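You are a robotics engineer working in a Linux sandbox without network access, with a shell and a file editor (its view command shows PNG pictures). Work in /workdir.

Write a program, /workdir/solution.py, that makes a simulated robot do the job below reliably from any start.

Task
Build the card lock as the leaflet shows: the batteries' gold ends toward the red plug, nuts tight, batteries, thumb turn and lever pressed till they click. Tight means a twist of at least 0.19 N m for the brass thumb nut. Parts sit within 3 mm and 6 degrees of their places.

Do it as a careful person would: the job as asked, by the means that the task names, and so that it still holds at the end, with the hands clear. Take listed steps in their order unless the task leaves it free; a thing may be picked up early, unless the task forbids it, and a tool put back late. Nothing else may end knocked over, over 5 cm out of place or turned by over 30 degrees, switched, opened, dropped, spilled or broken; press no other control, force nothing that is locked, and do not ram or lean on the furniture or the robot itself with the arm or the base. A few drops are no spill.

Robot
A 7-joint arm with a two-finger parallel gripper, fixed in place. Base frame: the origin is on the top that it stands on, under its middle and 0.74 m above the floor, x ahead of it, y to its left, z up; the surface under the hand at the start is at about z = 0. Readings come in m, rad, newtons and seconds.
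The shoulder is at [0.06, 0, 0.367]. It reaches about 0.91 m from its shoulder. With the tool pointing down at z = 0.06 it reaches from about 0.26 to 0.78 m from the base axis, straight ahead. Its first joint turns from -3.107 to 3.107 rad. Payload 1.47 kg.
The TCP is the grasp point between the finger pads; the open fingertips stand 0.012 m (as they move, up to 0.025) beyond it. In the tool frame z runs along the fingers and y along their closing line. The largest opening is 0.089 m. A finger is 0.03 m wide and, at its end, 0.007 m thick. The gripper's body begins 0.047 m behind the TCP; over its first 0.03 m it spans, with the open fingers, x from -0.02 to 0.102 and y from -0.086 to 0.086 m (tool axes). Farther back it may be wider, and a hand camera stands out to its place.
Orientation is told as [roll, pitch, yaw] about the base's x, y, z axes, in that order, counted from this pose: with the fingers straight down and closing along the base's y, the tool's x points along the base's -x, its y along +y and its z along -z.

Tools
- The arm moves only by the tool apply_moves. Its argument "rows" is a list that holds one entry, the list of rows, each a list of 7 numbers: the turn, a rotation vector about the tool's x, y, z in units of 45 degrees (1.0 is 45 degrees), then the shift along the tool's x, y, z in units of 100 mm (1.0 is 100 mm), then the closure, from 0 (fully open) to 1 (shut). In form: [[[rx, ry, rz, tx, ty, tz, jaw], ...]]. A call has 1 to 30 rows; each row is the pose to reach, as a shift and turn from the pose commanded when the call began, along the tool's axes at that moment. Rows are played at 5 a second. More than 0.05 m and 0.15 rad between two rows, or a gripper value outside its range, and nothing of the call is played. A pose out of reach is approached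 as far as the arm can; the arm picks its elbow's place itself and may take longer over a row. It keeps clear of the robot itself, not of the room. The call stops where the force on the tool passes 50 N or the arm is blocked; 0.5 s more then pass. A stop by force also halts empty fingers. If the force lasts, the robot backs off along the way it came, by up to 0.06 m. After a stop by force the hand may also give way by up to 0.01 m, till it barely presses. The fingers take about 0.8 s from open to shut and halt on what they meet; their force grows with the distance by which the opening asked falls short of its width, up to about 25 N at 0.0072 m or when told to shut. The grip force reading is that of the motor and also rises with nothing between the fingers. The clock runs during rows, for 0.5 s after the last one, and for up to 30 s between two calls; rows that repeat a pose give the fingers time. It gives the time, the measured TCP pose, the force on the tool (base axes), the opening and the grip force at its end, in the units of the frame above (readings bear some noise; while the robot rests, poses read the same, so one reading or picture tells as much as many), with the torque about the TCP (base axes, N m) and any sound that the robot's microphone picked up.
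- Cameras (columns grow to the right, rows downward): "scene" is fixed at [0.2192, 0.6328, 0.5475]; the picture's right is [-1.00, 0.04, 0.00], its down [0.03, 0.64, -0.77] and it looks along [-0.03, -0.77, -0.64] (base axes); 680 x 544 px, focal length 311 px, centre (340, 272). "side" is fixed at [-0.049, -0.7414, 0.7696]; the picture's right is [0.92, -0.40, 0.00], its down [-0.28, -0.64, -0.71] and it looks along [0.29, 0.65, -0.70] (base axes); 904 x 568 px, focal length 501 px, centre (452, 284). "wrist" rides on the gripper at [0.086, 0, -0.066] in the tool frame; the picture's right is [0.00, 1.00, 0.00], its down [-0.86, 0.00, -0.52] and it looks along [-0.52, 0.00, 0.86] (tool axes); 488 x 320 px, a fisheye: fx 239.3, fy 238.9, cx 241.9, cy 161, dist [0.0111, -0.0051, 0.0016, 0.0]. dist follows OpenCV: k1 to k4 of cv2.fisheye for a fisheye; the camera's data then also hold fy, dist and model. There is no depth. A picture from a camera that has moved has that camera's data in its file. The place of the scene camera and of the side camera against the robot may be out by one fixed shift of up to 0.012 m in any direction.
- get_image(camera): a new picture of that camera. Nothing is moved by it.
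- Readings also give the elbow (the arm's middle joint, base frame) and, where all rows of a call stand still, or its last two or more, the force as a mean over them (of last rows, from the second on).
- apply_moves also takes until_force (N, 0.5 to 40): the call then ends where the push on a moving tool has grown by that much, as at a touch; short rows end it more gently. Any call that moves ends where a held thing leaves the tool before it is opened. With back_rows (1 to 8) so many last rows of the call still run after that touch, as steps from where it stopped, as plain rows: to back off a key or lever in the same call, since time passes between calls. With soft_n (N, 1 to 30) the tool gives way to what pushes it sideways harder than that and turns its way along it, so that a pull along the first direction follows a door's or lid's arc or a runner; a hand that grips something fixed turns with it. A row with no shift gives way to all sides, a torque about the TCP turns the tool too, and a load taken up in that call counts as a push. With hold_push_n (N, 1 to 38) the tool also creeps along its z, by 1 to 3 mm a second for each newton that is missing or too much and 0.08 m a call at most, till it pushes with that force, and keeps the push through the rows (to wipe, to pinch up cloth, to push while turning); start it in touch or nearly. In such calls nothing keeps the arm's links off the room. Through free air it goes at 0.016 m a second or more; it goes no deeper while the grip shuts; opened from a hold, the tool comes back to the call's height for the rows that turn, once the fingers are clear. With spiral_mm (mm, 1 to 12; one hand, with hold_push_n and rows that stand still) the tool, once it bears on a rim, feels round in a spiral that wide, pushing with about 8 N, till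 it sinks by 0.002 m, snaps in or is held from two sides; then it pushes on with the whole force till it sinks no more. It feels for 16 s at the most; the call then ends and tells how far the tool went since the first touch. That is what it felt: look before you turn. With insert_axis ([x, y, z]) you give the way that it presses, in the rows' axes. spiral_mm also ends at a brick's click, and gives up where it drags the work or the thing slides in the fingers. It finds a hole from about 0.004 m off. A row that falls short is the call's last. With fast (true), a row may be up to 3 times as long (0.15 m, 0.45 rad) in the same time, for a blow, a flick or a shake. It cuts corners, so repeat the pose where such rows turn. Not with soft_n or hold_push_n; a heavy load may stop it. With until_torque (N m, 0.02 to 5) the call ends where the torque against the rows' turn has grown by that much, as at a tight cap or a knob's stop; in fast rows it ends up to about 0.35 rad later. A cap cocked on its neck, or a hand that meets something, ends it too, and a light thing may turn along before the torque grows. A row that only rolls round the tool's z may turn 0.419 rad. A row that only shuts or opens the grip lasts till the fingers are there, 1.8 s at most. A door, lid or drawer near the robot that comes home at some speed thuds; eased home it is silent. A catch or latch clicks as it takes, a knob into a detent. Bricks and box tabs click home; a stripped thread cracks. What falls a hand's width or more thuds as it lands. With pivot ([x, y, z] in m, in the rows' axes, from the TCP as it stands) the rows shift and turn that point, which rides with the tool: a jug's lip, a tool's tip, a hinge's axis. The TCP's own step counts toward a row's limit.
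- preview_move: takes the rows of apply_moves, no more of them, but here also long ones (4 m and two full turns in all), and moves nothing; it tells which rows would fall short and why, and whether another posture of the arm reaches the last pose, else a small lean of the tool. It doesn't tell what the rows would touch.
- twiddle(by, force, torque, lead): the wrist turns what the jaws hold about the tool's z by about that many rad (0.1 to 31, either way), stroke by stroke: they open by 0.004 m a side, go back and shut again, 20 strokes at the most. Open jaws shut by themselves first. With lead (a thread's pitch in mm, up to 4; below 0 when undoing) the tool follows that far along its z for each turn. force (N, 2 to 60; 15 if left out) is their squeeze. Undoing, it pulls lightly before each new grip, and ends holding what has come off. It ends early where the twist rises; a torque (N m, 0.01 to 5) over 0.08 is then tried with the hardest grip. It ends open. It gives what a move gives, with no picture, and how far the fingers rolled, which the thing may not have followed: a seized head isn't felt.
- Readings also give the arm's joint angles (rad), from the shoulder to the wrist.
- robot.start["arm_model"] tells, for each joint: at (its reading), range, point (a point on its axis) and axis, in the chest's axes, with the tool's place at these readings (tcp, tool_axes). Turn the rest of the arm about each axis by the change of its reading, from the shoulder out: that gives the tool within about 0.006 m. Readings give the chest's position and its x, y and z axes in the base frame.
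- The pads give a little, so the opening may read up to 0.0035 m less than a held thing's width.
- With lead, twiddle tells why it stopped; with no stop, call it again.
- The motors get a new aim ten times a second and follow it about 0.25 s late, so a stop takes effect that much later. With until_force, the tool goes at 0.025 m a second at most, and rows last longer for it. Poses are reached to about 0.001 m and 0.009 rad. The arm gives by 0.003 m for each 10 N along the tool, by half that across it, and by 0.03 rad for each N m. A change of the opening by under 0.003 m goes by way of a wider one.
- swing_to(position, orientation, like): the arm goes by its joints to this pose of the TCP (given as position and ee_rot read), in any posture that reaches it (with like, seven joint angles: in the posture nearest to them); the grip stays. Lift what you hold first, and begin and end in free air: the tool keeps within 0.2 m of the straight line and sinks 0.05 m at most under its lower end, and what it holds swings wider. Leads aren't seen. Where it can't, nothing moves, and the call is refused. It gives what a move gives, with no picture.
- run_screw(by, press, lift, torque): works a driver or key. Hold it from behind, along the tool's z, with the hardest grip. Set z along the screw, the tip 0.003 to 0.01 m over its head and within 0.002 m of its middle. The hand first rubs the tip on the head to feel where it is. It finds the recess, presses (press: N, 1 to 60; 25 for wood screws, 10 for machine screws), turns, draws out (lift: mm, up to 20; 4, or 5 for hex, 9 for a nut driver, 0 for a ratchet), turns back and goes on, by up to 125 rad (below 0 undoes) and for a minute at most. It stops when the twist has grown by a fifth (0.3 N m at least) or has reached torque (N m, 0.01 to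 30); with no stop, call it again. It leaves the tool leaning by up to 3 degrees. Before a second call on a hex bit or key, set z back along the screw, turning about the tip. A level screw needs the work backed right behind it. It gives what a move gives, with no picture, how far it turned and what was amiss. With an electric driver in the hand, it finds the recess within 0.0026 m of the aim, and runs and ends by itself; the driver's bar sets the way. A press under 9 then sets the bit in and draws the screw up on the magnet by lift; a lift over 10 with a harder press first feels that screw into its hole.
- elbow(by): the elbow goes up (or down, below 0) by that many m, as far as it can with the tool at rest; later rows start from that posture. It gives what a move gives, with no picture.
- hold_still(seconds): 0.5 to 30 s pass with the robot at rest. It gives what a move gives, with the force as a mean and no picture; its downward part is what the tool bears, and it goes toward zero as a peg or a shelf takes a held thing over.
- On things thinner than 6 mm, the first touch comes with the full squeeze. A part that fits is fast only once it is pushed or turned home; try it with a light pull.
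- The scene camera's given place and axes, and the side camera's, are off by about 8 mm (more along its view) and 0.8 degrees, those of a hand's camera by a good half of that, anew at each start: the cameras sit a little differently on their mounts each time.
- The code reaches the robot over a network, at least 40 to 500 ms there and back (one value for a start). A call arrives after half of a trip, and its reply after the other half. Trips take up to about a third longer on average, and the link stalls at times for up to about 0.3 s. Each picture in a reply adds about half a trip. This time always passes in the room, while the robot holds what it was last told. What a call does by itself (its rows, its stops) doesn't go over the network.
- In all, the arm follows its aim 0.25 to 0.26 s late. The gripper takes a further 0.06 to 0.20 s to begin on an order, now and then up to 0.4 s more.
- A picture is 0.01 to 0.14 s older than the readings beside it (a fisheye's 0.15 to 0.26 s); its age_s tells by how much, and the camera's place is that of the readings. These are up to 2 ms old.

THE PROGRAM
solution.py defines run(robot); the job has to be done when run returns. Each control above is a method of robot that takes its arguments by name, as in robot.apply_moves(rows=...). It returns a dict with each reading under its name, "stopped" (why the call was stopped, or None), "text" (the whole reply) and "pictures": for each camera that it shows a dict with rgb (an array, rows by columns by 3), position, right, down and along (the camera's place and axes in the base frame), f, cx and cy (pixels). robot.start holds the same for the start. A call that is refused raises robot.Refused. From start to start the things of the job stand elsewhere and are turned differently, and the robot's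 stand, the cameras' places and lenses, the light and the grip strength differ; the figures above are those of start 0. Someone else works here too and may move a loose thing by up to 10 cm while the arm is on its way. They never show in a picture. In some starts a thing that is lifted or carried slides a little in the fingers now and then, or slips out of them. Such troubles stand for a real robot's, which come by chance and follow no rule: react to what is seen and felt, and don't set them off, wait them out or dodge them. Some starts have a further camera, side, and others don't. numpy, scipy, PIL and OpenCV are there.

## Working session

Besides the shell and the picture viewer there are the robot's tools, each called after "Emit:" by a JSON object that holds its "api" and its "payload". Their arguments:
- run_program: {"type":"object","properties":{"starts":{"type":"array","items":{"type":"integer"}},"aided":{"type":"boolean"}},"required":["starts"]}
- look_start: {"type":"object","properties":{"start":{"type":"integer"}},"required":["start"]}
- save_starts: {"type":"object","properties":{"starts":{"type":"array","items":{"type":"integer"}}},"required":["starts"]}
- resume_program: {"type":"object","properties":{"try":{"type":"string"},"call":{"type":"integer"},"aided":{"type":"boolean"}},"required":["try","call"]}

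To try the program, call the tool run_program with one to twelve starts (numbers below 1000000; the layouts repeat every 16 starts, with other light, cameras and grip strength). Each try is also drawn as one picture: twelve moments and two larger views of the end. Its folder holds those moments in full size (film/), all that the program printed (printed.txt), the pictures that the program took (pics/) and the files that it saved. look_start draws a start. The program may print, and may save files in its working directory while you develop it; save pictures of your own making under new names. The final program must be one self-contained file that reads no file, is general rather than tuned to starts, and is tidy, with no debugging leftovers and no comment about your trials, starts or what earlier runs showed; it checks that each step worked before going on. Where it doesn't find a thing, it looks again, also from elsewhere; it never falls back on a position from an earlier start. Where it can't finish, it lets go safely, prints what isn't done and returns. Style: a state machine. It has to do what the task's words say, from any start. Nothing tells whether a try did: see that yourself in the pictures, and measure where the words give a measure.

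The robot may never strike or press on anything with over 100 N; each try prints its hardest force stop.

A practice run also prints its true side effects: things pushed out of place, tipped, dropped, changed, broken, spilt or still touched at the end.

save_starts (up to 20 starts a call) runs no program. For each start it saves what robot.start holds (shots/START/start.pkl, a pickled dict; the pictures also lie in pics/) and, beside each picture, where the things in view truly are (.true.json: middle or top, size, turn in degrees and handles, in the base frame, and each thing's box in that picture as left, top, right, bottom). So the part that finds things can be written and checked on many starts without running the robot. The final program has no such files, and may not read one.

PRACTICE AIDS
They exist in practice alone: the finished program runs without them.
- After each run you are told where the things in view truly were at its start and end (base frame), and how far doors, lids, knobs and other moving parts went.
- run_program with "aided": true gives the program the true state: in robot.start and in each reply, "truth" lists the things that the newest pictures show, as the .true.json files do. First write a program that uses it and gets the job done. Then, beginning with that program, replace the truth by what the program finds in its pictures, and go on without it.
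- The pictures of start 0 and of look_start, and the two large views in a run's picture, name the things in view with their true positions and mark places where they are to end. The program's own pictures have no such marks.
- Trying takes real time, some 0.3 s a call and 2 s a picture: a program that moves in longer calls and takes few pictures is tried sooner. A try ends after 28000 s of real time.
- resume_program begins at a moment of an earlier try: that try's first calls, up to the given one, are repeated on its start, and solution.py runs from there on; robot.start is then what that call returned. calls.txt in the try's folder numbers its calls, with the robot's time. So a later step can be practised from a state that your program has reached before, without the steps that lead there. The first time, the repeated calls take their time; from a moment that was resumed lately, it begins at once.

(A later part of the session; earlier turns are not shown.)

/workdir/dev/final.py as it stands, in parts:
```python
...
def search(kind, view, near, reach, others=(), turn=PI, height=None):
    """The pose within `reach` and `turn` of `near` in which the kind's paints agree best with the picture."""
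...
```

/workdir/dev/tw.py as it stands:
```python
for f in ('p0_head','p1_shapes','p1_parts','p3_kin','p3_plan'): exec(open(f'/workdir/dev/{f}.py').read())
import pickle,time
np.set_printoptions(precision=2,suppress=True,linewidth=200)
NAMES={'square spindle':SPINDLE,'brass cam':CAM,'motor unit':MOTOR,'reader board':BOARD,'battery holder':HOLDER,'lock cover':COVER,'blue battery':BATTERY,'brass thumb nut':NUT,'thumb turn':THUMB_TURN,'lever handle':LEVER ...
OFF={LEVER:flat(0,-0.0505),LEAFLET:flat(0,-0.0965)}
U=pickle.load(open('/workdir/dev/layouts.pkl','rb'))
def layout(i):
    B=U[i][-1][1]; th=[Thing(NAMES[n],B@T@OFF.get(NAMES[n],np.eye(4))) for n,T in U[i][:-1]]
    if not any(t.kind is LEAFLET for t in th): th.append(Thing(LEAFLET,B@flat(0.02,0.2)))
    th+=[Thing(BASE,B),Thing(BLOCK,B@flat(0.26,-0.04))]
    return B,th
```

```bash
cd /workdir; cat dev/p2_scene.py dev/p3_kin.py; cat dev/rp.py dev/sn.py dev/ld.py; nproc; free -g
```

```text
# ---------------------------------------------------------------- what is known of the room

# The colour that gives each kind away, and the least and the most of it that is seen, in mm2.
TELLTALES = ((TRAY, "brown", 3000, 16000), (BLOCK, "brown", 400, 4500), (COVER, "grey", 5000, 60000),
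             (HOLDER, "red", 20, 400), (HOLDER, "black", 1500, 12000), (LEVER, "grey", 500, 7000),
             (BOARD, "green", 150, 2500), (BATTERY, "blue", 100, 3500), (MOTOR, "grey", 400, 5000),
             (THUMB_TURN, "grey", 80, 3000), (CAM, "brass", 350, 3000), (NUT, "brass", 120, 3000),
             (CAM, "glare", 300, 1500), (NUT, "glare", 150, 1000), (THUMB_TURN, "glare", 100, 1000),
             (MOTOR, "glare", 300, 2000))
SURE = 1.4  # the trust at which a thing's kind is beyond doubt
BROWN = COLOURS.index("brown")


class Scene:
    """The table, the things on it, and the lock with what has been fitted to it."""

    def __init__(self):
        self.things, self.fitted, self.base, self.leaflet = [], [], None, None
        self.table = np.zeros((0, 2), np.float32)

    @property
    def facing(self):
        """The lock's frame, turned so that its y points away from the robot."""
        return self.base.T @ flat(0, 0, 0, PI * (self.base.T[:2, 1] @ self.base.T[:2, 3] < 0))

    def everything(self):
        return self.things + self.fitted + [thing for thing in (self.base, self.leaflet) if thing]

    def hulls(self, *without):
        return [solid for thing in self.everything() if thing not in without for solid in thing.hull()]

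    def obstacles(self, *without):
        """The things and the wall behind the table."""
        if self.base is None:
            return []
        far = carry(inverse(self.facing), np.c_[self.table, np.zeros(len(self.table))])[:, 1].max()
        return self.hulls(*without) + [box(0, far / MM + 500, 4000, 1000, -100, 1500).placed(self.facing)]

    def covers(self, *without):
        """What may stand in the way of a view."""
        return STAND + self.hulls(*without, *self.of_kind(TRAY))

    def of_kind(self, kind):
        return sorted((thing for thing in self.things if thing.kind is kind), key=lambda thing: -thing.trust)

    def on_table(self, point, margin=0.0):
        return cv2.pointPolygonTest(self.table / np.float32(MM), tuple(point[:2] / MM), True) > margin / MM

    def map_table(self, view):
        ground = view.ground(0.0)
        mask = (view.colours[..., 0] > 0.8) & view.free & (norm(ground - view.eye) < 2.6 * view.eye[2])
        labels, count = ndimage.label(cv2.erode(mask.astype(np.uint8), np.ones((5, 5))))
        large = np.bincount(labels.ravel()) > 2500
        points = np.vstack([self.table, ground[large[labels] & (labels > 0), :2].astype(np.float32)])
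        if len(points):
            self.table = cv2.convexHull(points)[:, 0]

    def find_base(self, view):
        ground = view.ground(0.0)
        for size, middle, _ in blobs(view, "brown", ground, view.free & ~hidden(ground, view.eye, STAND)):
            if size > 0.008 and self.on_table(middle):
                seen = search(BASE, view, flat(*middle[:2]), 0.2, STAND, height=0.045)
                seen = search(BASE, view, seen.T, 0.02, STAND, 0.1, 0.045)
                grade = seen.score * seen.share
                if seen.score > 0.6 and seen.share > 0.6 and (self.base is None or grade > self.base.grade):
                    self.base = Thing(BASE, seen.T, grade)

    def find_leaflet(self, views):
        """The sheet stands behind the lock; its pose is where its rim parts paper from table in all the views."""
        rim = np.array([(x, 0, 0, 1) for x in np.linspace(-0.19, 0.19, 20)]
                       + [(side * 0.21, y, -side, 0) for side in (-1, 1) for y in np.linspace(0.01, 0.1, 10)])
        face = np.array(list(itertools.product(np.linspace(-0.19, 0.19, 9), (0.025, 0.05, 0.08, 0.12))))
        sheet = pose(turn=(LEAFLET_SLOPE, 0, 0))
        T = self.facing @ flat(0, 0.22)
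        for step in (0.016, 0.004, 0.001):
            inside, outside = (rim[:, :2] + way * (step + 0.001) * rim[:, 2:] for way in (1, -1))
            points = carry(sheet, np.pad(np.vstack([inside, outside, face]), ((0, 0), (0, 1))))
            ticks = np.arange(-4, 5) * step
            wide = np.arange(-12, 13) * step if step > 0.01 else ticks
            turns = ticks[abs(ticks) < 0.05] * 4
            poses = np.array([T @ flat(x, y, 0, yaw) for x in wide for y in wide[abs(wide) < 0.13] for yaw in turns])
            total = np.zeros(len(poses))
            for view in views:
                pixels = view.project(points @ poses[:, :3, :3].transpose(0, 2, 1) + poses[:, None, :3, 3])
                shown = np.split(view.shows(pixels), [len(rim), 2 * len(rim)], 1)
                table = np.split(sample(view.colours[..., :2].sum(-1), pixels), [len(rim), 2 * len(rim)], 1)
                total += ((table[1] - table[0]) * shown[0] * shown[1]).sum(1) - 2 * (table[2] * shown[2]).sum(1)
            T = poses[total.argmax()]
        self.leaflet = Thing(LEAFLET, T) if total.max() > 5 else None

    def observe(self, view):
        """Checks the loose things that are known against the view, and adds those that are new."""
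        self.map_table(view)
        offers, tried = self.recheck(view), set()
        while self.take_best(offers + self.discover(view, tried)):
            offers = []

    def recheck(self, view):
        """Forgets what is gone and updates what shows better than before; returns the things that are now in doubt."""
        doubtful = []
        for thing in list(self.things):
            if view.shows(view.project(carry(thing.T, thing.kind.corners))).mean() > 0.4:
                others = self.covers(thing)
                seen = search(thing.kind, view, thing.T, 0.008, others, 0.15)
                if seen.share > 0.5 and (seen.score < 0.1 or grade_of(seen, view) > thing.grade):
                    turned = search(thing.kind, view, thing.T @ flat(0, 0, 0, PI), 0.008, others, 0.15)
                    if thing.kind.repeats == 1 and turned.score > max(seen.score, 0.3):
                        seen, thing.T = turned, turned.T
                    fresh = self.examine(thing.kind, seen, view, others, thing.T)
                    if thing.trust >= SURE and (fresh.trust > 1.15 or fresh.match > 0.7):
                        fresh.trust, fresh.area = max(fresh.trust, SURE), max(fresh.area, thing.area)
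                    if fresh.trust > min(SURE, thing.trust) - 0.25 and fresh.grade > thing.grade:
                        vars(thing).update(vars(fresh), visits=thing.visits)
                    if fresh.trust < SURE:
                        self.things.remove(thing)
                        doubtful += [thing] * bool(seen.score > 0.3)
        return doubtful

    def discover(self, view, tried):
        """Tries each kind on the patches of its colour that nothing explains."""
        dubious = [thing for thing in self.things if len(self.of_kind(thing.kind)) > thing.kind.count]
        ground, others, found = view.ground(0.0), self.covers(*dubious), []
        mask = view.free & (norm(ground - view.eye) < min(0.62, 2.2 * view.eye[2]))
        mask[mask] = ~hidden(ground[mask], view.eye, others, -3 * MM)
        for tray in self.of_kind(TRAY):
            mask[mask] = ~(hidden(ground[mask], view.eye, tray.hull(), -3 * MM) & (view.colours[mask][:, BROWN] > 0.5))
        patches = {colour: blobs(view, colour, ground, mask) for colour in COLOURS[2:]}
        for kind, colour, least, most in TELLTALES:
            for size, middle, reach in patches[colour]:
                key = (kind, colour, *(middle / 0.004).round())
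                if least < size / MM ** 2 < most and key not in tried and self.on_table(middle, 0.01):
                    tried.add(key)
                    middle = middle + (view.eye - middle) * 0.7 * kind.height / view.eye[2]
                    seen = search(kind, view, flat(*middle[:2]), max(0.6 * reach, kind.radius), others)
                    if seen.score > 0.2 and seen.share > 0.5:
                        seen = search(kind, view, seen.T, 0.005, others, 0.15)
                        if seen.score > 0.4 and seen.share > 0.6:
                            found.append(self.examine(kind, seen, view, others))
        return found

    @staticmethod
    def examine(kind, seen, view, others, *guesses):
        fit = max((refine(kind.looks, T, [view], (0.003, 0.003, 0, 0, 0, 0.15), (4, 3, 2, 1.5), others)
                   for T in [seen.T @ twin for twin in kind.twins] + list(guesses)), key=lambda fit: fit.match)
        thing = Thing(kind, fit.T if fit.match > 0.3 else seen.T, grade_of(seen, view), min(seen.score, 0.8) + fit.match)
        thing.area, thing.match = seen.area * seen.score, fit.match
        return thing

    def take_best(self, offers):
        """Adds the things that match best, the large before the small, where there is room for them."""
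        count, known = 0, list(self.things)
        for thing in sorted(offers, key=lambda thing: -thing.trust - 0.25 * np.log(thing.area)):
            clashes = [other for other in self.things if overlap(thing, other)]
            if thing.trust > 0.95 and all(other in known and other.area < 0.5 * thing.area for other in clashes):
                self.things = [other for other in self.things if other not in clashes] + [thing]
                count += 1
        return count


def fit_base_and_mount(T, near, views):
    """Fits the base and the camera's place on the hand together: first by the colours in the near views, then by edges."""
    camera, rows, offsets = views[0].camera, [0.2 * np.eye(4)], [np.zeros(4)]
    for view in near:
        middle = view.ground(0.047)[tuple(camera.size[::-1] // 2)]
        seen = search(BASE, view, T, 0.025, STAND, 0.03, 0.047)
        rows.append(np.c_[np.eye(2), -view.tool[:2, :2]])
        offsets.append((carry(seen.T @ inverse(T), middle) - middle)[:2])
    shifts = np.linalg.lstsq(np.vstack(rows), np.concatenate(offsets), rcond=None)[0]
    camera.mount = flat(*shifts[2:]) @ camera.mount
    mount_slack = (0.006,) * 3 + (0.012,) * 3
    T = refine(BASE.looks, shifted(T, (*shifts[:2], 0)), views, ON_TABLE, (10, 8, 6, 4, 3), STAND, mount_slack).T
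    both_ways = [refine(BASE.looks, T @ flat(0, 0, 0, yaw), near, ON_TABLE, (3, 2), STAND) for yaw in (0, PI)]
    return refine(BASE.looks, max(both_ways, key=lambda fit: fit.match).T, views, ON_TABLE, (4, 3, 2, 2, 1.5), STAND, mount_slack)


def grade_of(seen, view):
    return seen.share ** 2 / norm(view.eye - seen.T[:3, 3])


def overlap(a, b):
    """Whether two things would fill the same room. Things may lie on the tray."""
    if (a.kind is TRAY) != (b.kind is TRAY) and BLOCK not in (a.kind, b.kind):
        return False
    cores = [np.vstack([carry(solid.T, CUBE * solid.half * 0.4) for solid in thing.hull()]) for thing in (a, b)]
    return any((solid.distance(core) < 0).any() for thing, core in zip((b, a), cores) for solid in thing.hull())


# ---------------------------------------------------------------- the robot's body

SHOULDER = np.array([0.06, 0.0, 0.367])
UPPER_ARM = np.array([0.0525, 0.0, 0.293])
FOREARM = np.array([-0.0775, 0.0, 0.3425])
WRIST_TO_TCP = np.array([-0.076, 0.0, 0.247])
JOINT_LOW = np.array([-2.9, -1.5, -2.9, 0.6, -2.98, -1.2, -2.95])
JOINT_HIGH = np.array([2.9, 1.9, 2.9, 3.1, 2.98, 2.0, 2.95])
WIDEST = 0.0887
STAND = [box(0, 43, 277, 347, 68, 102), drum(0, 0, 226, 0, 70), drum(60, 0, 130, 100, 114),
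         drum(60, 0, 104, 100, 270), drum(60, 0, 140, 270, 430), drum(-90, 170, 90, 100, 1500)]


def about(axis, angles):
    """Rotation matrices about the y (1) or the z axis (2)."""
    c, s = np.cos(angles), np.sin(angles)
    R = np.zeros(np.shape(angles) + (3, 3))
    i, j = (axis + 1) % 3, (axis + 2) % 3
    R[..., axis, axis], R[..., i, i], R[..., j, j], R[..., j, i], R[..., i, j] = 1, c, c, s, -s
    return R


def links(q):
    """For rows of joint angles: the elbow, the wrist, the forearm's axes and the tool's pose."""
    upper = about(2, q[:, 0]) @ about(1, q[:, 1]) @ about(2, q[:, 2])
    fore = upper @ about(1, q[:, 3])
    hand = fore @ about(2, q[:, 4]) @ about(1, q[:, 5])
    elbow = SHOULDER + upper @ UPPER_ARM
    wrist = elbow + fore @ FOREARM
    T = np.tile(np.eye(4), (len(q), 1, 1))
    T[:, :3, :3], T[:, :3, 3] = hand @ about(2, q[:, 6] + PI), wrist + hand @ WRIST_TO_TCP
    return elbow, wrist, fore, T


def postures(T):
    """The joint angles that give this tool pose, one row for each of many places of the elbow."""
    def axes(a, b):
        return np.stack([a, b, np.cross(a, b)], -1)

    def unit(vectors):
        return vectors / (norm(vectors)[:, None] + 1e-12)

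    q7 = np.tile(np.linspace(JOINT_LOW[6], JOINT_HIGH[6], 170), 2)
    side = np.repeat([1.0, -1.0], len(q7) // 2)
    hand = T[:3, :3] @ about(2, -q7 - PI)
    reach = T[:3, 3] - hand @ WRIST_TO_TCP - SHOULDER
    bend = (norm(reach) ** 2 - UPPER_ARM @ UPPER_ARM - FOREARM @ FOREARM) / (2 * norm(UPPER_ARM) * norm(FOREARM))
    q4 = np.arccos(bend.clip(-1, 1)) + np.arctan2(*UPPER_ARM[::2]) - np.arctan2(*FOREARM[::2])
    own_line, own_forearm = unit(UPPER_ARM + about(1, q4) @ FOREARM), about(1, q4)[:, :, 2]
    along = (own_line * own_forearm).sum(1)
    own_aside = own_forearm - along[:, None] * own_line
    line, hinge = unit(reach), hand[:, :, 1]
    slant = (line * hinge).sum(1)
    square = hinge - slant[:, None] * line
    swivel = -along * slant / (norm(own_aside) * norm(square) + 1e-12)
    aside = (swivel[:, None] * unit(square)
             + (side * np.sqrt(1 - swivel.clip(-1, 1) ** 2))[:, None] * np.cross(line, unit(square)))
    upper = axes(line, aside) @ axes(own_line, unit(own_aside)).transpose(0, 2, 1)
    wrist = (upper @ about(1, q4)).transpose(0, 2, 1) @ hand
    q = np.stack([np.arctan2(upper[:, 1, 2], upper[:, 0, 2]), np.arccos(upper[:, 2, 2].clip(-1, 1)),
                  np.arctan2(upper[:, 2, 1], -upper[:, 2, 0]), q4, np.arctan2(-wrist[:, 0, 1], wrist[:, 1, 1]),
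                  np.arctan2(-wrist[:, 2, 0], wrist[:, 2, 2]), q7], 1)[(abs(bend) < 1) & (abs(swivel) < 1)]
    mirrored = q.copy()
    mirrored[:, [0, 2]], mirrored[:, 1] = wrap(q[:, [0, 2]] + PI), -q[:, 1]
    q = np.vstack([q, mirrored])
    return q[((q >= JOINT_LOW) & (q <= JOINT_HIGH)).all(1)]


def strain(q):
    """How far postures are from the plain one, with the elbow up and the joints clear of their ends."""
    room = np.minimum(q - JOINT_LOW, JOINT_HIGH - q)
    return 0.6 * abs(q[:, 2]) + 0.4 * abs(q[:, 4]) + (1 - room / [.3, .3, .3, .1, .3, .3, .4]).clip(0).sum(1) * 0.5


def fingertip(width):
    """How far the fingertips stand beyond the TCP at this opening."""
    return np.sqrt(0.055 ** 2 - (width / 2 - 0.0089) ** 2) - 0.030


def finger_balls(width):
    """The fingers as balls, in the tool's frame."""
    pad, tip = width / 2 / MM, fingertip(width) / MM
    rows = [(x, pad + 3.5, tip - back, 3.5) for x in (-13, -6.5, 0, 6.5, 13) for back in (3.5, 12)]
    rows += [(x, pad + 6, tip - back, 6) for x in (-10, 0, 10) for back in (22, 32)]
    rows += [(x, pad + out, tip - back, size) for x in (-7, 7) for out, back, size in ((10, 46, 10), (26, 61, 16))]
    rows += [(0, (pad + 26 + 35) / 2, (tip - 61 - 91) / 2, 21)]
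    return np.vstack([rows, np.array(rows) * [1, -1, 1, 1]]) * MM


BODY_BALLS = np.array([(0, 20, -70, 20), (0, -20, -70, 20), (0, 18, -107, 36), (0, -18, -107, 36), (0, 0, -140, 45),
                       (0, 0, -180, 45), (0, 0, -225, 50), (-48, 0, -120, 25), (-48, 0, -145, 25), (93, 0, -79, 25),
                       (65, 0, -108, 15), (0, 46, -145, 38), (0, -46, -145, 38)]) * MM


def hand_balls(width):
    return np.vstack([finger_balls(width), BODY_BALLS])


def balls_at(T, balls):
    """The balls carried by one pose or by a stack of them."""
    centres = balls[:, :3] @ np.swapaxes(T[..., :3, :3], -1, -2) + T[..., None, :3, 3]
    return np.concatenate([centres, np.broadcast_to(balls[:, 3:], centres.shape[:-1] + (1,))], -1)


def arm_balls(q):
    """The forearm and the wrist as balls, for rows of joint angles."""
    elbow, wrist, fore, _ = links(q)
    centres = np.stack([elbow, wrist - 0.24 * fore[:, :, 2], wrist - 0.16 * fore[:, :, 2],
                        wrist - 0.08 * fore[:, :, 2], wrist], 1)
    sizes = np.broadcast_to(np.array([0.07, 0.05, 0.05, 0.055, 0.06])[:, None], (len(q), 5, 1))
    return np.concatenate([centres, sizes], -1)


class Space:
    """The postures and the ways that are open to the arm among some solids; the hand and its load are given as balls.
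    Shunned postures are those that the robot has refused or failed to work from."""

    TRAVEL = np.array([1, 1.5, 0.7, 1.5, 0.4, 0.5, 0.2])
    MARGIN = 0.022

    def __init__(self, balls, solids, shunned):
        self.balls, self.solids, self.shunned = balls, solids, np.reshape(shunned, (-1, 7))

    def gaps(self, q):
        """For rows of joint angles: the least gap to the robot's own body, and that to the solids."""
        moving = np.concatenate([balls_at(links(q)[3], self.balls), arm_balls(q)], 1)
        housing = SHOULDER + 0.05 * about(2, q[:, 0])[:, :, 1]
        own = (norm(moving[..., :3] - housing[:, None]) - moving[..., 3]).min(1) - 0.06
        return np.minimum(own, clearance(moving, STAND)), clearance(moving, self.solids)

    def is_shunned(self, q):
        return (abs(q[:, None] - self.shunned).max(-1) < 0.2).any(1)

    def posture(self, T, near=None, pull=3.0, margin=0.004):
        """The easiest clear posture for this pose, drawn toward a given one, and its cost."""
        q = postures(T)
        q = q[~self.is_shunned(q)]
        costs = strain(q) + (0 if near is None else pull * norm(q - near))
        order = np.argsort(costs)
        for batch in (order[:6], order[6::3]):
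            if len(batch):
                own, _ = Space(self.balls, [], []).gaps(q[batch])
                good = (own > margin) & (clearance(arm_balls(q[batch]), self.solids) > 0.015)
                if good.any():
                    return q[batch[good.argmax()]], costs[batch[good.argmax()]]
        return None, np.inf

    def is_clear(self, a, b):
        """Whether the straight way in joint space keeps clear; close to its ends it may be as tight as they are."""
        count = int(norm((b - a) * [1, 1, 0.7, 0.8, 0.4, 0.5, 0.3]) / 0.03) + 3
        q = a + np.linspace(0, 1, count)[:, None] * (b - a)
        if (links(q)[3][:, 2, 2] > -0.35).any() or (self.is_shunned(q) & (abs(q - a).max(1) > 0.3)).any():
            return False
        eased = 0.002 * np.arange(count)
        return all((gap > np.minimum(wanted, np.minimum(gap[0] + eased, gap[-1] + eased[::-1]) - 0.004)).all()
                   for gap, wanted in zip(self.gaps(q), (0.015, self.MARGIN)))

    def stations(self, start, goal):
        """Postures above the two ends and between them, and a few in the open."""
        wishes = []
        for q, T in zip((start, goal), links(np.array([start, goal]))[3]):
            out = (T[:3, 3] - SHOULDER) * [1, 1, 0]
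            wishes += [(shifted(T, rise * UP + out * (radius / norm(out) - 1)), q) for rise in (0, 0.04, 0.09, 0.16, 0.26)
                       for radius in {norm(out), np.clip(norm(out), 0.25, 0.55), 0.33}]
        for q in (start + share * (goal - start) for share in (0.25, 0.5, 0.75)):
            T = links(q[None])[3][0]
            wishes += [(shifted(T, (height - T[2, 3]) * UP), q) for height in (0.16, 0.25, 0.35)]
        for azimuth, height, roll in itertools.product((-1.0, 0.0, 1.0), (0.2, 0.33), (-2, 0, 2)):
            wishes.append((flat(0.06, 0, height, azimuth) @ flat(0.33, 0, 0, PI + roll) @ FINGERS_DOWN, None))
        found = [self.posture(T, q, margin=0.02)[0] for T, q in wishes]
        return np.reshape([q for q in found if q is not None], (-1, 7))

    def scatter(self, start, goal, rng):
        """Random postures round the straight way, most of them near its ends."""
        shares = rng.uniform(-0.5, 1.5, (400, 1)).clip(0, 1)
        q = start + shares * (goal - start) + rng.normal(size=(400, 7)) * rng.uniform(0.05, 0.4, (400, 1))
        return q[((q > JOINT_LOW) & (q < JOINT_HIGH)).all(1)]

    def route(self, start, goal):
        """Postures that lead from start to goal on clear straight ways, or None."""
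        if self.is_clear(start, goal):
            return [goal]
        nodes, verdicts, rng = np.array([start, goal]), {}, np.random.default_rng(0)
        for attempt in range(4):
            more = self.scatter(start, goal, rng) if attempt else self.stations(start, goal)
            own, other = self.gaps(more)
            nodes = np.vstack([nodes, more[(own > 0.02) & (other > self.MARGIN) & ~self.is_shunned(more)][:60]])
            lengths = norm((nodes[:, None] - nodes) * self.TRAVEL) + 0.25
            for (i, j), clear in verdicts.items():
                lengths[i, j] = lengths[j, i] = lengths[i, j] if clear else np.inf
            for _ in range(250):
                total, before = dijkstra(lengths, indices=1, return_predecessors=True)
                if not np.isfinite(total[0]):
                    break
                path = [0]
                while path[-1] != 1:
                    path.append(before[path[-1]])
                for i, j in zip(path, path[1:]):
                    verdicts[i, j] = verdicts.get((i, j)) or self.is_clear(nodes[i], nodes[j])
                    if not verdicts[i, j]:
                        lengths[i, j] = lengths[j, i] = np.inf
                        break
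                else:
                    return list(nodes[path[1:]])
        return None
exec(open('/workdir/dev/ds.py').read())
def rviews(run):
    """views of a job run, with the job's calibrated mount; .state is the newest state record"""
    C=calls(run); o=f'/workdir/runs/{run}/origin.pkl'; cam=Camera(pickle.load(open(o,'rb')) if os.path.exists(o) else C[0][2]); last=C[0][2]; V=[]; st=None; n=0
    for name,kw,r,tag,_ in C[1:]:
        if name=='state': st=r; continue
        if not isinstance(r,dict): continue
        n+=1
        if 'position' in r: last=r
        if name=='get_image':
            v=View(cam,r['pictures']['wrist']['rgb'],tool_pose(last),last['grip_width']); v.tag=tag; v.index=n; v.state=st; v.width=last['grip_width']
            v.truth=[(NAMES[t['name']],tpose(t),t) for t in r.get('truth') or [] if t['name'] in NAMES]; V.append(v)
    cam.given=cam.mount; cam.mount=st['mount']; cam.table_tone=st['tone']
    return cam,V,st
"""load the current solution modules + a snapshot"""
import pickle,glob,sys,time
src=''.join(open(f'/workdir/dev/{f}.py').read() for f in 'p0_head p1_shapes p1_parts p3_kin p2_view p2_fit p2_find p2_scene p3_plan p4_arm p5_job'.split())
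exec(src)
np.set_printoptions(precision=2,suppress=True,linewidth=200)
from ld import *
from vw import grid,save,gain
_G={k:v for k,v in globals().items() if isinstance(v,Kind) or (isinstance(v,type) and v.__module__==Job.__module__)}
_G.update({f'step{i}':s for i,s in enumerate(STEPS)})
class _U(pickle.Unpickler):
    def persistent_load(s,k): return _G[k]
def snap(run,n,name):
    d,mount,tone,aim,jaw=_U(open(f'/workdir/runs/{run}/snap/{n}_{name}.pkl','rb')).load()
    C=[c for c in calls(run) if c[0]!='state' and isinstance(c[2],dict)]
    class R: start=C[0][2]
    job=Job(R); job.__dict__.update(d); job.camera.mount,job.camera.table_tone=mount,tone
    job.arm.note([c for c in C[:n+1] if 'position' in c[2]][-1][2]); job.arm.aim,job.arm.jaw=aim,jaw
    return job
def vec(T): return np.r_[T[:3,3],turn_of(T)]*1e3
import pickle,glob
def calls(run):
    f=open(glob.glob(f'/workdir/runs/{run}*/calls.pkl')[0] if not run.startswith('/') else run+'/calls.pkl','rb'); out=[]
    while True:
        try: out.append(pickle.load(f))
        except Exception: return out
2
               total        used        free      shared  buff/cache   available
Mem:               3           0           3           0           0           3
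Swap:              0           0           0
```

```bash
cd /workdir; ls runs | tail -20; cat dev/t65.py; cat dev/ds.py | head -40; python3 - <<'E'
import glob,re
for f in sorted(glob.glob('/workdir/runs/026_*/log.txt')):
    L=open(f).read().split('\n'); kind=None; prev=None
    for l in L:
        m=re.match(r'#\d+ (\w+) (.*) t\d+',l)
        if m: st,kind=m.group(1),m.group(2); continue
        if ('spiral' in l or 'felt' in l or 'sank' in l) and st=='insert':
            g=lambda s:re.search(r'd(\[.*?\]) r(\[.*?\])',s).groups() if s and ' d[' in s else None
            print(f[18:25],kind[:8].ljust(8),g(prev),'->',g(l)[0],re.sub(r'.*r\[.*?\]','',l)[:60])
        prev=l
E
```

```text
023_start55
024_start55
025_start48
025_start49
025_start51
025_start52
026_start64
026_start65
026_start66
026_start67
026_start68
026_start69
026_start70
026_start72
026_start73
026_start74
026_start75
026_start76
027_start70
028_start70
exec(open('/workdir/dev/rp.py').read())
for s,res in ((64,'pop'),(70,'pop'),(72,'pop'),(73,'pop'),(75,'pop'),(74,'ok'),(76,'ok'),(65,'ok')):
    cam,V,st=rviews(f'026_start{s}'); B=st['base']; out=[]
    vs=[v for v in V if v.tag[0]=='record' and v.tag[2]==14]
    b=refine(BASE.looks,B,vs,(.002,.002,0,0,0,.02),(3,2,1.5,1.5)).T
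    for left in (4,3,2):
        vs=[v for v in V if v.tag[0]=='record' and v.tag[2]==left]
        f=refine(COVER.looks[:2],B@flat(0,0,.047),vs,(.002,.002,0,0,0,.02),(3,2,1.5,1.5))
        out.append(vec(inverse(b)@f.T@flat(.05,0))[[0,1,5]]-[50,0,0])
    print(s,res,*out)
exec(open('/workdir/dev/tw.py').read()); exec(open('/workdir/dev/p2_view.py').read()); exec(open('/workdir/dev/p2_fit.py').read()); exec(open('/workdir/dev/p2_find.py').read()); exec(open('/workdir/dev/p2_scene.py').read())
from ld import *
from vw import grid,save,gain
def tpose(t): return flat(*t['centre'][:2],t['foot_top_z'][0],np.radians(t['yaw']))@OFF.get(NAMES[t['name']],np.eye(4))
def views(run):
    C=calls(run); cam=Camera(C[0][2]); last=C[0][2]; V=[]
    for i,(name,kw,r,tag,_) in enumerate(C[1:]):
        if not isinstance(r,dict): continue
        if 'position' in r: last=r
        if name=='get_image' and 'wrist' in r['pictures']:
            v=View(cam,r['pictures']['wrist']['rgb'],tool_pose(last),last['grip_width']); v.tag=tag; v.index=i+1
            v.truth=[(NAMES[t['name']],tpose(t),t) for t in r.get('truth') or [] if t['name'] in NAMES]; V.append(v)
    return cam,V
def masked(v):
    im=v.rgb.copy(); e=v.free^(cv2.erode(v.free.astype(np.uint8),np.ones((3,3)))>0); im[e]=(255,0,255); return im
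import os
RUNS=sorted(d for d in os.listdir('/workdir/runs') if d[:3] in('010','011'))
def lay(run): return int(run.split('start')[1])%16
def base_of(run): return U[lay(run)][-1][1]

def overlay(v,items,z=3,crop=None,others=()):
    im=gain(cv2.resize(v.rgb,None,fx=z,fy=z,interpolation=cv2.INTER_CUBIC),235).copy(); P=[]
    for looks,T in items:
        px=seen_edges(looks,T,v,others)[1]; P.append(px)
        for u in px: cv2.circle(im,tuple(np.round((u+.5)*z-.5).astype(int)),1 if z>5 else 0,(255,0,0),-1)
    if crop:
        c=(v.project(carry(items[0][1],items[0][0][0].T[:3,3]))*z).astype(int).clip(0,[488*z,320*z]); im=np.pad(im,((crop,crop),(crop,crop),(0,0)))[c[1]+crop//2:c[1]+crop//2+crop,c[0]+crop//2:c[0]+crop//2+crop]
    return np.ascontiguousarray(im)
def vec(T): return np.r_[T[:3,3],turn_of(T)]*1e3
def calviews(run):
    cam,V=views(run); cam.mount,B=pickle.load(open('/workdir/dev/cal2.pkl','rb'))[run]; cam.table_tone=table_tone(V[:2]); return cam,V,B
def ortho(v,T,w,h,res):
    a,b=np.meshgrid((np.arange(int(w/res))+.5)*res-w/2,h/2-(np.arange(int(h/res))+.5)*res)
    return gain(sample(v.rgb,v.project(carry(T,np.dstack([a,b,a*0]))),cv2.INTER_CUBIC),225)

PAL=np.array([(190,170,120),(120,105,70),(220,220,220),(30,30,30),(0,60,255),(0,200,0),(255,0,0),(255,220,0),(200,90,30),(255,170,255)])
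def classes(v): return ((v.colours@PAL)*np.where(v.free,1,.4)[...,None]).clip(0,255).astype(np.uint8)
start65 battery  ('[-0.  -0.4  7.3]', '[-2. -2. -4.]') -> [-1.   0.4  5.2]  stopped in row 6: it sank and bears again, or is held from 
start66 motor un ('[0.6 0.2 4.9]', '[-0.  2.  2.]') -> [-0.1  2.4  0.1]  stopped in row 6: it sank and bears again, or is held from 
start67 motor un ('[0.6 0.3 5.1]', '[ 4. -4.  0.]') -> [-0.3 -2.4  0.2]  stopped in row 6: it sank and bears again, or is held from 
start67 battery  ('[ 0.  -0.1  9.1]', '[ 0.  2. -4.]') -> [-2.9 -0.6 -0.2]  stopped in row 6: it sank and bears again, or is held from 
start67 nut      ('[ 0.1  0.2 15.5]', '[-1.  2. -3.]') -> [-4.  -0.9 -0.6]  stopped in row 6: it sank and bears again, or is held from 
start70 cover    ('[-0.4  0.7  9.8]', '[-3.  8.  1.]') -> [ 0.8 -0.3 -0.2]  stopped in row 6: it sank and bears again, or is held from 
start73 lever    ('[-0.3  0.  17.5]', '[-0. -2. -2.]') -> [ 0.   0.4 -0.8]  stopped in row 6: it sank and bears again, or is held from 
start74 cover    ('[ 0.9 -0.5 17.4]', '[ 0. -2.  1.]') -> [-0.6 -0.4 -0.8]  stopped in row 6: it sank and bears again, or is held from 
start76 nut      ('[ 0.5  0.7 15.4]', '[ 0. -4. -2.]') -> [ 0.3 -0.7  6. ]  stopped in row 6: it sank and bears again, or is held from 
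```

```bash
cd /workdir; grep -n -A14 "insert lever" runs/026_start65/log.txt | cut -c1-230 | head -60; echo; grep -A9 "insert lever" runs/026_start{64,70,72,73,74,75,76}/log.txt | cut -c14-170 | grep -v "release\|verify" | grep "TOUCH\|stopped\|heard"; grep -h "inhand" -B1 runs/026_start*/log.txt | grep -A1 "align lever" | grep inhand
```

```text
392:#814 insert lever t1630 r1329
393-    #815 t1632 z144.6 F[ 0. -0. -1.] w15.4 d[-0.1  0.  24.8] r[-2.  0. -5.]  
394-    #816 t1633 z141.6 F[ 0. -0. -2.] w15.4 d[ 0.5  0.5 21.6] r[ 3. -2.  2.]  
395-    #817 t1635 z138.7 F[ 0. -0.  0.] w15.4 d[ 0.5 -0.2 18.7] r[ 1. -2.  2.] TOUCH 
396-    #818 t1652 z123.3 F[ 4. -0.  5.] w15.4 d[ 2.5 -1.2  3.9] r[-14.  -5.  19.]  {'the tool went since the first touch': [-0.0005, -0.0008, -0.0151]}
397-#818 release lever t1652 r1351
398-    #819 t1655 z112.1 F[ 5. -1.  5.] w15.4 d[ 3.5 -0.5 -7.3] r[-14.  -7.  19.]  
399-    #820 t1657 z112.0 F[-0.  0.  0.] w23.5 d[ 3.6 -0.7 -7.3] r[-16.  -7.  19.]  
400-    #821 t1658 z117.1 F[ 1.  0. -0.] w23.5  
401-    #822 t1660 z157.8 F[ 0.  0. -1.] w23.5  
402-#822 press lever t1660 r1359
403-    #823 t1661 z157.7 F[-0. -1.  0.] w0.1  
404-    #824 t1662 z159.9 F[ 0. -0.  0.] w0.1  
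405-    #825 t1666 z142.7 F[-0.  0. -1.] w0.1 TOUCH 
406-    #826 t1670 z142.5 F[-1.  1.  3.] w0.1 TOUCH 

t64/log.txt-    #654 t1368 z121.0 F[-2.  3. -2.] w16.0 d[-1.  -1.5  2.4] r[-3.  0. -3.] TOUCH {'heard': 'snap'}
t64/log.txt-    #655 t1370 z121.0 F[-3.  2.  1.] w16.0 d[-1.1 -1.5  2.5] r[-5.  4. -1.] TOUCH 
t70/log.txt-    #657 t1379 z120.4 F[ 0. -0.  0.] w15.7 d[-0.2 -0.1  1.2] r[-5. -0.  3.] TOUCH 
t70/log.txt-    #658 t1382 z119.4 F[-1. -1.  0.] w15.7 d[-0.1 -0.1 -0.1] r[2. 2. 1.] TOUCH {'heard': 'snap'}
t72/log.txt-    #678 t1504 z119.3 F[-3. -0. -1.] w15.5 d[ 0.1 -1.9  1.9] r[0. 0. 2.] TOUCH {'heard': 'snap'}
t72/log.txt-    #679 t1506 z119.3 F[-3.  1.  2.] w15.5 d[ 0.  -1.9  2. ] r[-2.  2.  2.] TOUCH 
t73/log.txt-    #729 t1459 z138.0 F[ 2. -0.  1.] w15.6 d[-0.1  0.2 20.8] r[-2.  2. -2.] TOUCH 
t73/log.txt-    #736 t1483 z136.3 F[ 0.  1. -1.] w15.6 d[-0.3  0.  17.5] r[-0. -2. -2.] TOUCH 
t73/log.txt-    #737 t1486 z118.2 F[-1.  0.  0.] w15.6 d[ 0.   0.4 -0.8] r[ 5. -5.  0.] stopped in row 6: it sank and bears again, or is held from two sides;
t73/log.txt-    #738 t1488 z118.3 F[-1.  1.  1.] w15.6 d[ 0.1  0.5 -0.8] r[10. -9. -1.] TOUCH 
t74/log.txt-    #656 t1322 z121.0 F[ 1. -0.  0.] w15.8 d[-0.1  0.5  0.9] r[-0.  5.  4.] TOUCH 
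t74/log.txt-    #657 t1324 z120.6 F[ 1. -1. -0.] w15.8 d[-0.1  1.3  0.3] r[4. 2. 6.] TOUCH {'heard': 'snap'}
t75/log.txt-    #718 t1433 z120.9 F[-1.  2.  2.] w15.4 d[-0.5 -0.5  2.8] r[-9.  5. -2.] TOUCH 
t75/log.txt-    #719 t1436 z120.2 F[-4.  5.  2.] w16.1 d[-1.3 -1.2  1.8] r[-2.  4. -1.] TOUCH {'heard': 'snap'}
t76/log.txt-    #700 t1426 z120.9 F[ 0. -0. -4.] w15.5 d[0.4 1.  1.8] r[ 0. -1.  1.] TOUCH {'heard': 'snap'}
t76/log.txt-    #701 t1429 z120.8 F[0. 1. 0.] w15.5 d[0.5 1.  1.7] r[ 0. -4.  0.] TOUCH 
    inhand [ 2.   0.2 -0.2] tilt 0
    inhand [ 1.3 -0.  -0.1] tilt 0
    inhand [ 0.8 -0.2 -0. ] tilt 0
    inhand [ 1.4  0.5 -0.1] tilt 0
    inhand [ 0.5 -0.  -0.3] tilt 0
    inhand [-0.2 -0.2  4.8] tilt 3
    inhand [0.5 0.7 1.3] tilt 1
    inhand [ 1.  -0.6  0.4] tilt 0
    inhand [ 0.9 -0.5  0.4] tilt 0
```

```bash
cd /workdir; python3 - <<'E'
import glob,re,collections
D=collections.defaultdict(list)
for f in sorted(glob.glob('/workdir/runs/02[56]_*/log.txt')):
    L=open(f).read().split('\n'); kind=None; first=False; rows=[]
    for l in L:
        m=re.match(r'#\d+ (\w+) (.*) t\d+',l)
        if m: st,kind=m.group(1),m.group(2); first=st=='insert'; continue
        if first and 'TOUCH' in l:
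            z=float(re.search(r' d\[(.*?)\]',l).group(1).split()[2]); D[kind].append(z); first=False
for k,v in D.items(): print(k,sorted(v))
E
```

```text
motor unit [-0.1, -0.0, 0.1, 0.2, 0.3, 0.3, 0.3, 0.4, 0.4, 0.4, 0.5, 1.5, 4.9, 4.9, 5.1, 8.8, 9.7]
spindle [-0.3, -0.2, -0.1, -0.1, -0.1, -0.1, 0.0, -0.0, -0.0, -0.0, 0.0, -0.0, 0.1, 0.2, 0.2, 0.5]
cam [-2.8, -0.5, -0.4, -0.3, 0.0, 0.1, 0.2, 0.2, 0.2, 0.3, 0.3, 0.4, 0.7, 0.7]
reader board [-0.4, -0.2, -0.2, -0.1, 0.0, 0.0, 0.0, 0.0, 0.1, 0.1, 0.2, 0.2, 0.2, 5.4, 6.7]
battery holder [-0.4, -0.2, 0.2, 0.4, 0.4, 0.9, 1.6, 2.1, 2.6, 2.6, 9.1, 16.6, 17.7, 19.5, 23.8, 25.4, 25.4, 25.9, 26.7, 26.8, 27.0, 27.0, 27.3, 27.4, 27.4, 27.5, 27.7, 27.8, 27.8, 27.9, 27.9, 28.0, 28.0, 28.0, 28.1, 28.1, 28.2, 28.3, 28.8, 29.0]
battery [4.5, 4.5, 4.5, 4.5, 4.6, 4.6, 4.6, 4.7, 4.7, 4.7, 4.7, 4.7, 4.8, 4.8, 4.8, 4.8, 4.9, 4.9, 4.9, 4.9, 4.9, 4.9, 4.9, 5.0, 5.0, 5.1, 5.1, 5.1, 5.1, 5.1, 5.2, 5.2, 5.2, 5.2, 5.2, 5.3, 5.6, 5.7, 5.7, 6.0, 6.4, 6.6, 7.3]
cover [0.1, 0.2, 0.2, 0.3, 0.3, 0.8, 1.2, 1.2, 9.8, 17.4]
nut [5.7, 5.8, 5.8, 5.8, 5.9, 5.9, 6.0, 6.0, 6.0, 6.1, 6.1, 6.2, 6.2, 6.3, 6.3, 6.4, 7.2, 7.6, 15.4, 15.5]
thumb turn [-0.0, 0.4, 0.4, 0.4, 0.6, 1.1, 1.2, 2.7, 3.6]
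lever [0.9, 1.2, 1.3, 1.8, 1.9, 2.4, 2.8, 17.5, 18.7, 20.8]
```

```bash
cd /workdir; grep -c "insert battery holder" runs/02[56]_*/log.txt | tr '\n' ' '; f=$(grep -c "insert battery holder" runs/02[56]_*/log.txt | sort -t: -k2 -n | tail -1 | cut -d: -f1); echo $f; grep -n -B12 -A32 -m1 "insert battery holder" $f | cut -c1-200
```

```text
runs/025_start48/log.txt:29 runs/025_start49/log.txt:0 runs/025_start51/log.txt:1 runs/025_start52/log.txt:0 runs/026_start64/log.txt:1 runs/026_start65/log.txt:1 runs/026_start66/log.txt:1 runs/026_start67/log.txt:1 runs/026_start68/log.txt:0 runs/026_start69/log.txt:0 runs/026_start70/log.txt:1 runs/026_start72/log.txt:1 runs/026_start73/log.txt:1 runs/026_start74/log.txt:1 runs/026_start75/log.txt:1 runs/026_start76/log.txt:1 runs/025_start48/log.txt
188-    #204 t380 z27.1 F[-0.  1. -1.] w63.7  {'stops so far': '2, the hardest at 50 N'}
189-    #205 t381 z23.8 F[-0.  0.  0.] w63.7  {'stops so far': '2, the hardest at 50 N'}
190-#205 take battery holder t381 r300
191-    #206 t383 z23.9 F[-0. -0.  0.] w52.1  {'stops so far': '2, the hardest at 50 N'}
192-    #207 t385 z44.0 F[0. 1. 0.] w52.1 d[-150.8 -133.2  -26.8] r[  -3.   -0. 1655.]  {'stops so far': '2, the hardest at 50 N'}
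193-    #208 t386 z84.1 F[0. 0. 1.] w52.1 d[-150.4 -133.    13.3] r[  -3.   -0. 1655.]  {'stops so far': '2, the hardest at 50 N'}
194-#208 bring battery holder t386 r303
195-    #209 t389 z200.5 F[ 0. -0. -1.] w52.1 d[ 124.5 -114.3  129.7] r[   3.    0. 1575.]  {'stops so far': '2, the hardest at 50 N'}
196-    #210 t391 z98.8 F[ 4. -4. 11.] w52.1 d[-3.6 -4.1 28. ] r[-11.   1.  -8.]  {'stops so far': '2, the hardest at 50 N'}
197-#210 align battery holder t391 r307
198-    inhand [ 3.1 -0.1 26.9] tilt 27
199-    #211 t392 z98.7 F[ 3. -5. 11.] w52.1 d[-3.8 -3.8 27.9] r[-11.   1.  -8.]  {'stops so far': '2, the hardest at 50 N'}
200:#212 insert battery holder t392 r309
201-    #213 t393 z98.8 F[-1. -1.  0.] w52.1 d[-4.5 -3.6 28. ] r[-11.   2. -11.] TOUCH {'stops so far': '2, the hardest at 50 N'}
202-    #214 t408 z101.8 F[-2. -4.  8.] w52.1 d[ 2.2 -4.5 31. ] r[-21.  -2.   9.]  {'the tool went since the first touch': [-0.0007, 0.0075, 0.0037], 'stops so far': '2, the hardest at 50 N'}
203-    #215 t409 z99.5 F[ 2. -4. 20.] w52.1 d[-1.9 -5.4 28.7] r[-14.  -2.   1.]  {'stops so far': '2, the hardest at 50 N'}
204-#215 align battery holder t409 r323
205-    inhand [ 2.6 -0.4 26.4] tilt 27
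206-    #216 t410 z99.2 F[ 3. -4. 18.] w52.1 d[-2.3 -5.3 28.4] r[-14.  -0.   1.]  {'stops so far': '2, the hardest at 50 N'}
207-#217 insert battery holder t410 r325
208-    #218 t412 z98.6 F[-0.  0.  0.] w52.1 d[-2.4 -5.2 27.8] r[-14.  -0.   1.] TOUCH {'stops so far': '2, the hardest at 50 N'}
209-    #219 t425 z95.9 F[0. 2. 2.] w52.1 d[-6.7 -7.6 25.1] r[-15.  -7.  45.] stopped in row 6: it sank and bears again, or is held from two sides; the commanded pose is now the measured one {'the too
210-    #220 t426 z97.7 F[ 2. -6.  7.] w52.1 d[-4.2 -4.3 26.9] r[-12.  -0.   1.]  {'stops so far': '2, the hardest at 50 N'}
211-#220 align battery holder t426 r339
212-    inhand [ 2.9  0.2 25. ] tilt 27
213-    #221 t427 z97.8 F[ 2. -5.  8.] w52.1 d[-4.  -4.1 27. ] r[-11.  -0.   1.]  {'stops so far': '2, the hardest at 50 N'}
214-#222 insert battery holder t427 r341
215-    #223 t428 z97.8 F[-0. -0.  1.] w52.1 d[-4. -4. 27.] r[-12.  -2.   1.] TOUCH {'stops so far': '2, the hardest at 50 N'}
216-    #224 t435 z96.2 F[-1.  2.  1.] w52.1 d[-7.  -4.4 25.4] r[-23.  -5.  25.] stopped in row 6: it sank and bears again, or is held from two sides; the commanded pose is now the measured one {'the 
217-    #225 t436 z97.4 F[ 1. -6.  8.] w52.1 d[-4.2 -3.6 26.6] r[-9.  2. -6.]  {'stops so far': '2, the hardest at 50 N'}
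218-  SETBACK the battery holder doesn't go on
219-#225 recover battery holder t436 r349
220-#225 set_down battery holder t436 r350
221-    #226 t439 z110.2 F[ 2. -0.  4.] w52.1 d[ 18.2 -26.2  39.4] r[  18.   -1. -109.] the force on the tool passed its limit at 50 N (the readings are from after the stop); the commanded pose is now
222-  SETBACK the arm was stopped: the force on the tool passed its limit at 50 N (the readings are from after the stop); the commanded pose is now the measured one
223-#226 recover battery holder t439 r354
224-#226 set_down battery holder t439 r354
225-    #227 t441 z150.4 F[1. 1. 0.] w52.1 d[ 17.8 -26.8  79.6] r[  19.   -3. -109.]  {'stops so far': '3, the hardest at 50 N'}
226-    #228 t442 z159.7 F[-0.  0. -0.] w52.1 d[-80.5  25.9  88.9] r[   9.    2. -109.]  {'stops so far': '3, the hardest at 50 N'}
227-    #229 t444 z83.7 F[-0.  0. -1.] w52.1 d[-151.5  115.9   12.9] r[   6.    2. -109.]  {'stops so far': '3, the hardest at 50 N'}
228-    #230 t445 z49.4 F[ 0. -1. -1.] w52.1 d[-152.5  116.   -21.4] r[   4.    4. -108.]  {'stops so far': '3, the hardest at 50 N'}
229-    #231 t446 z49.0 F[ 0. -0. -0.] w52.1 d[-152.8  115.6  -21.8] r[   6.    2. -108.] TOUCH {'stops so far': '3, the hardest at 50 N'}
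230-    #232 t447 z48.6 F[-1. -0.  0.] w64.4 d[-152.4  115.2  -22.2] r[  -2.   -5. -107.]  {'stops so far': '3, the hardest at 50 N'}
231-    #233 t449 z109.0 F[ 0. -1.  0.] w64.4  {'stops so far': '3, the hardest at 50 N'}
232-#233 survey battery holder t449 r363
```

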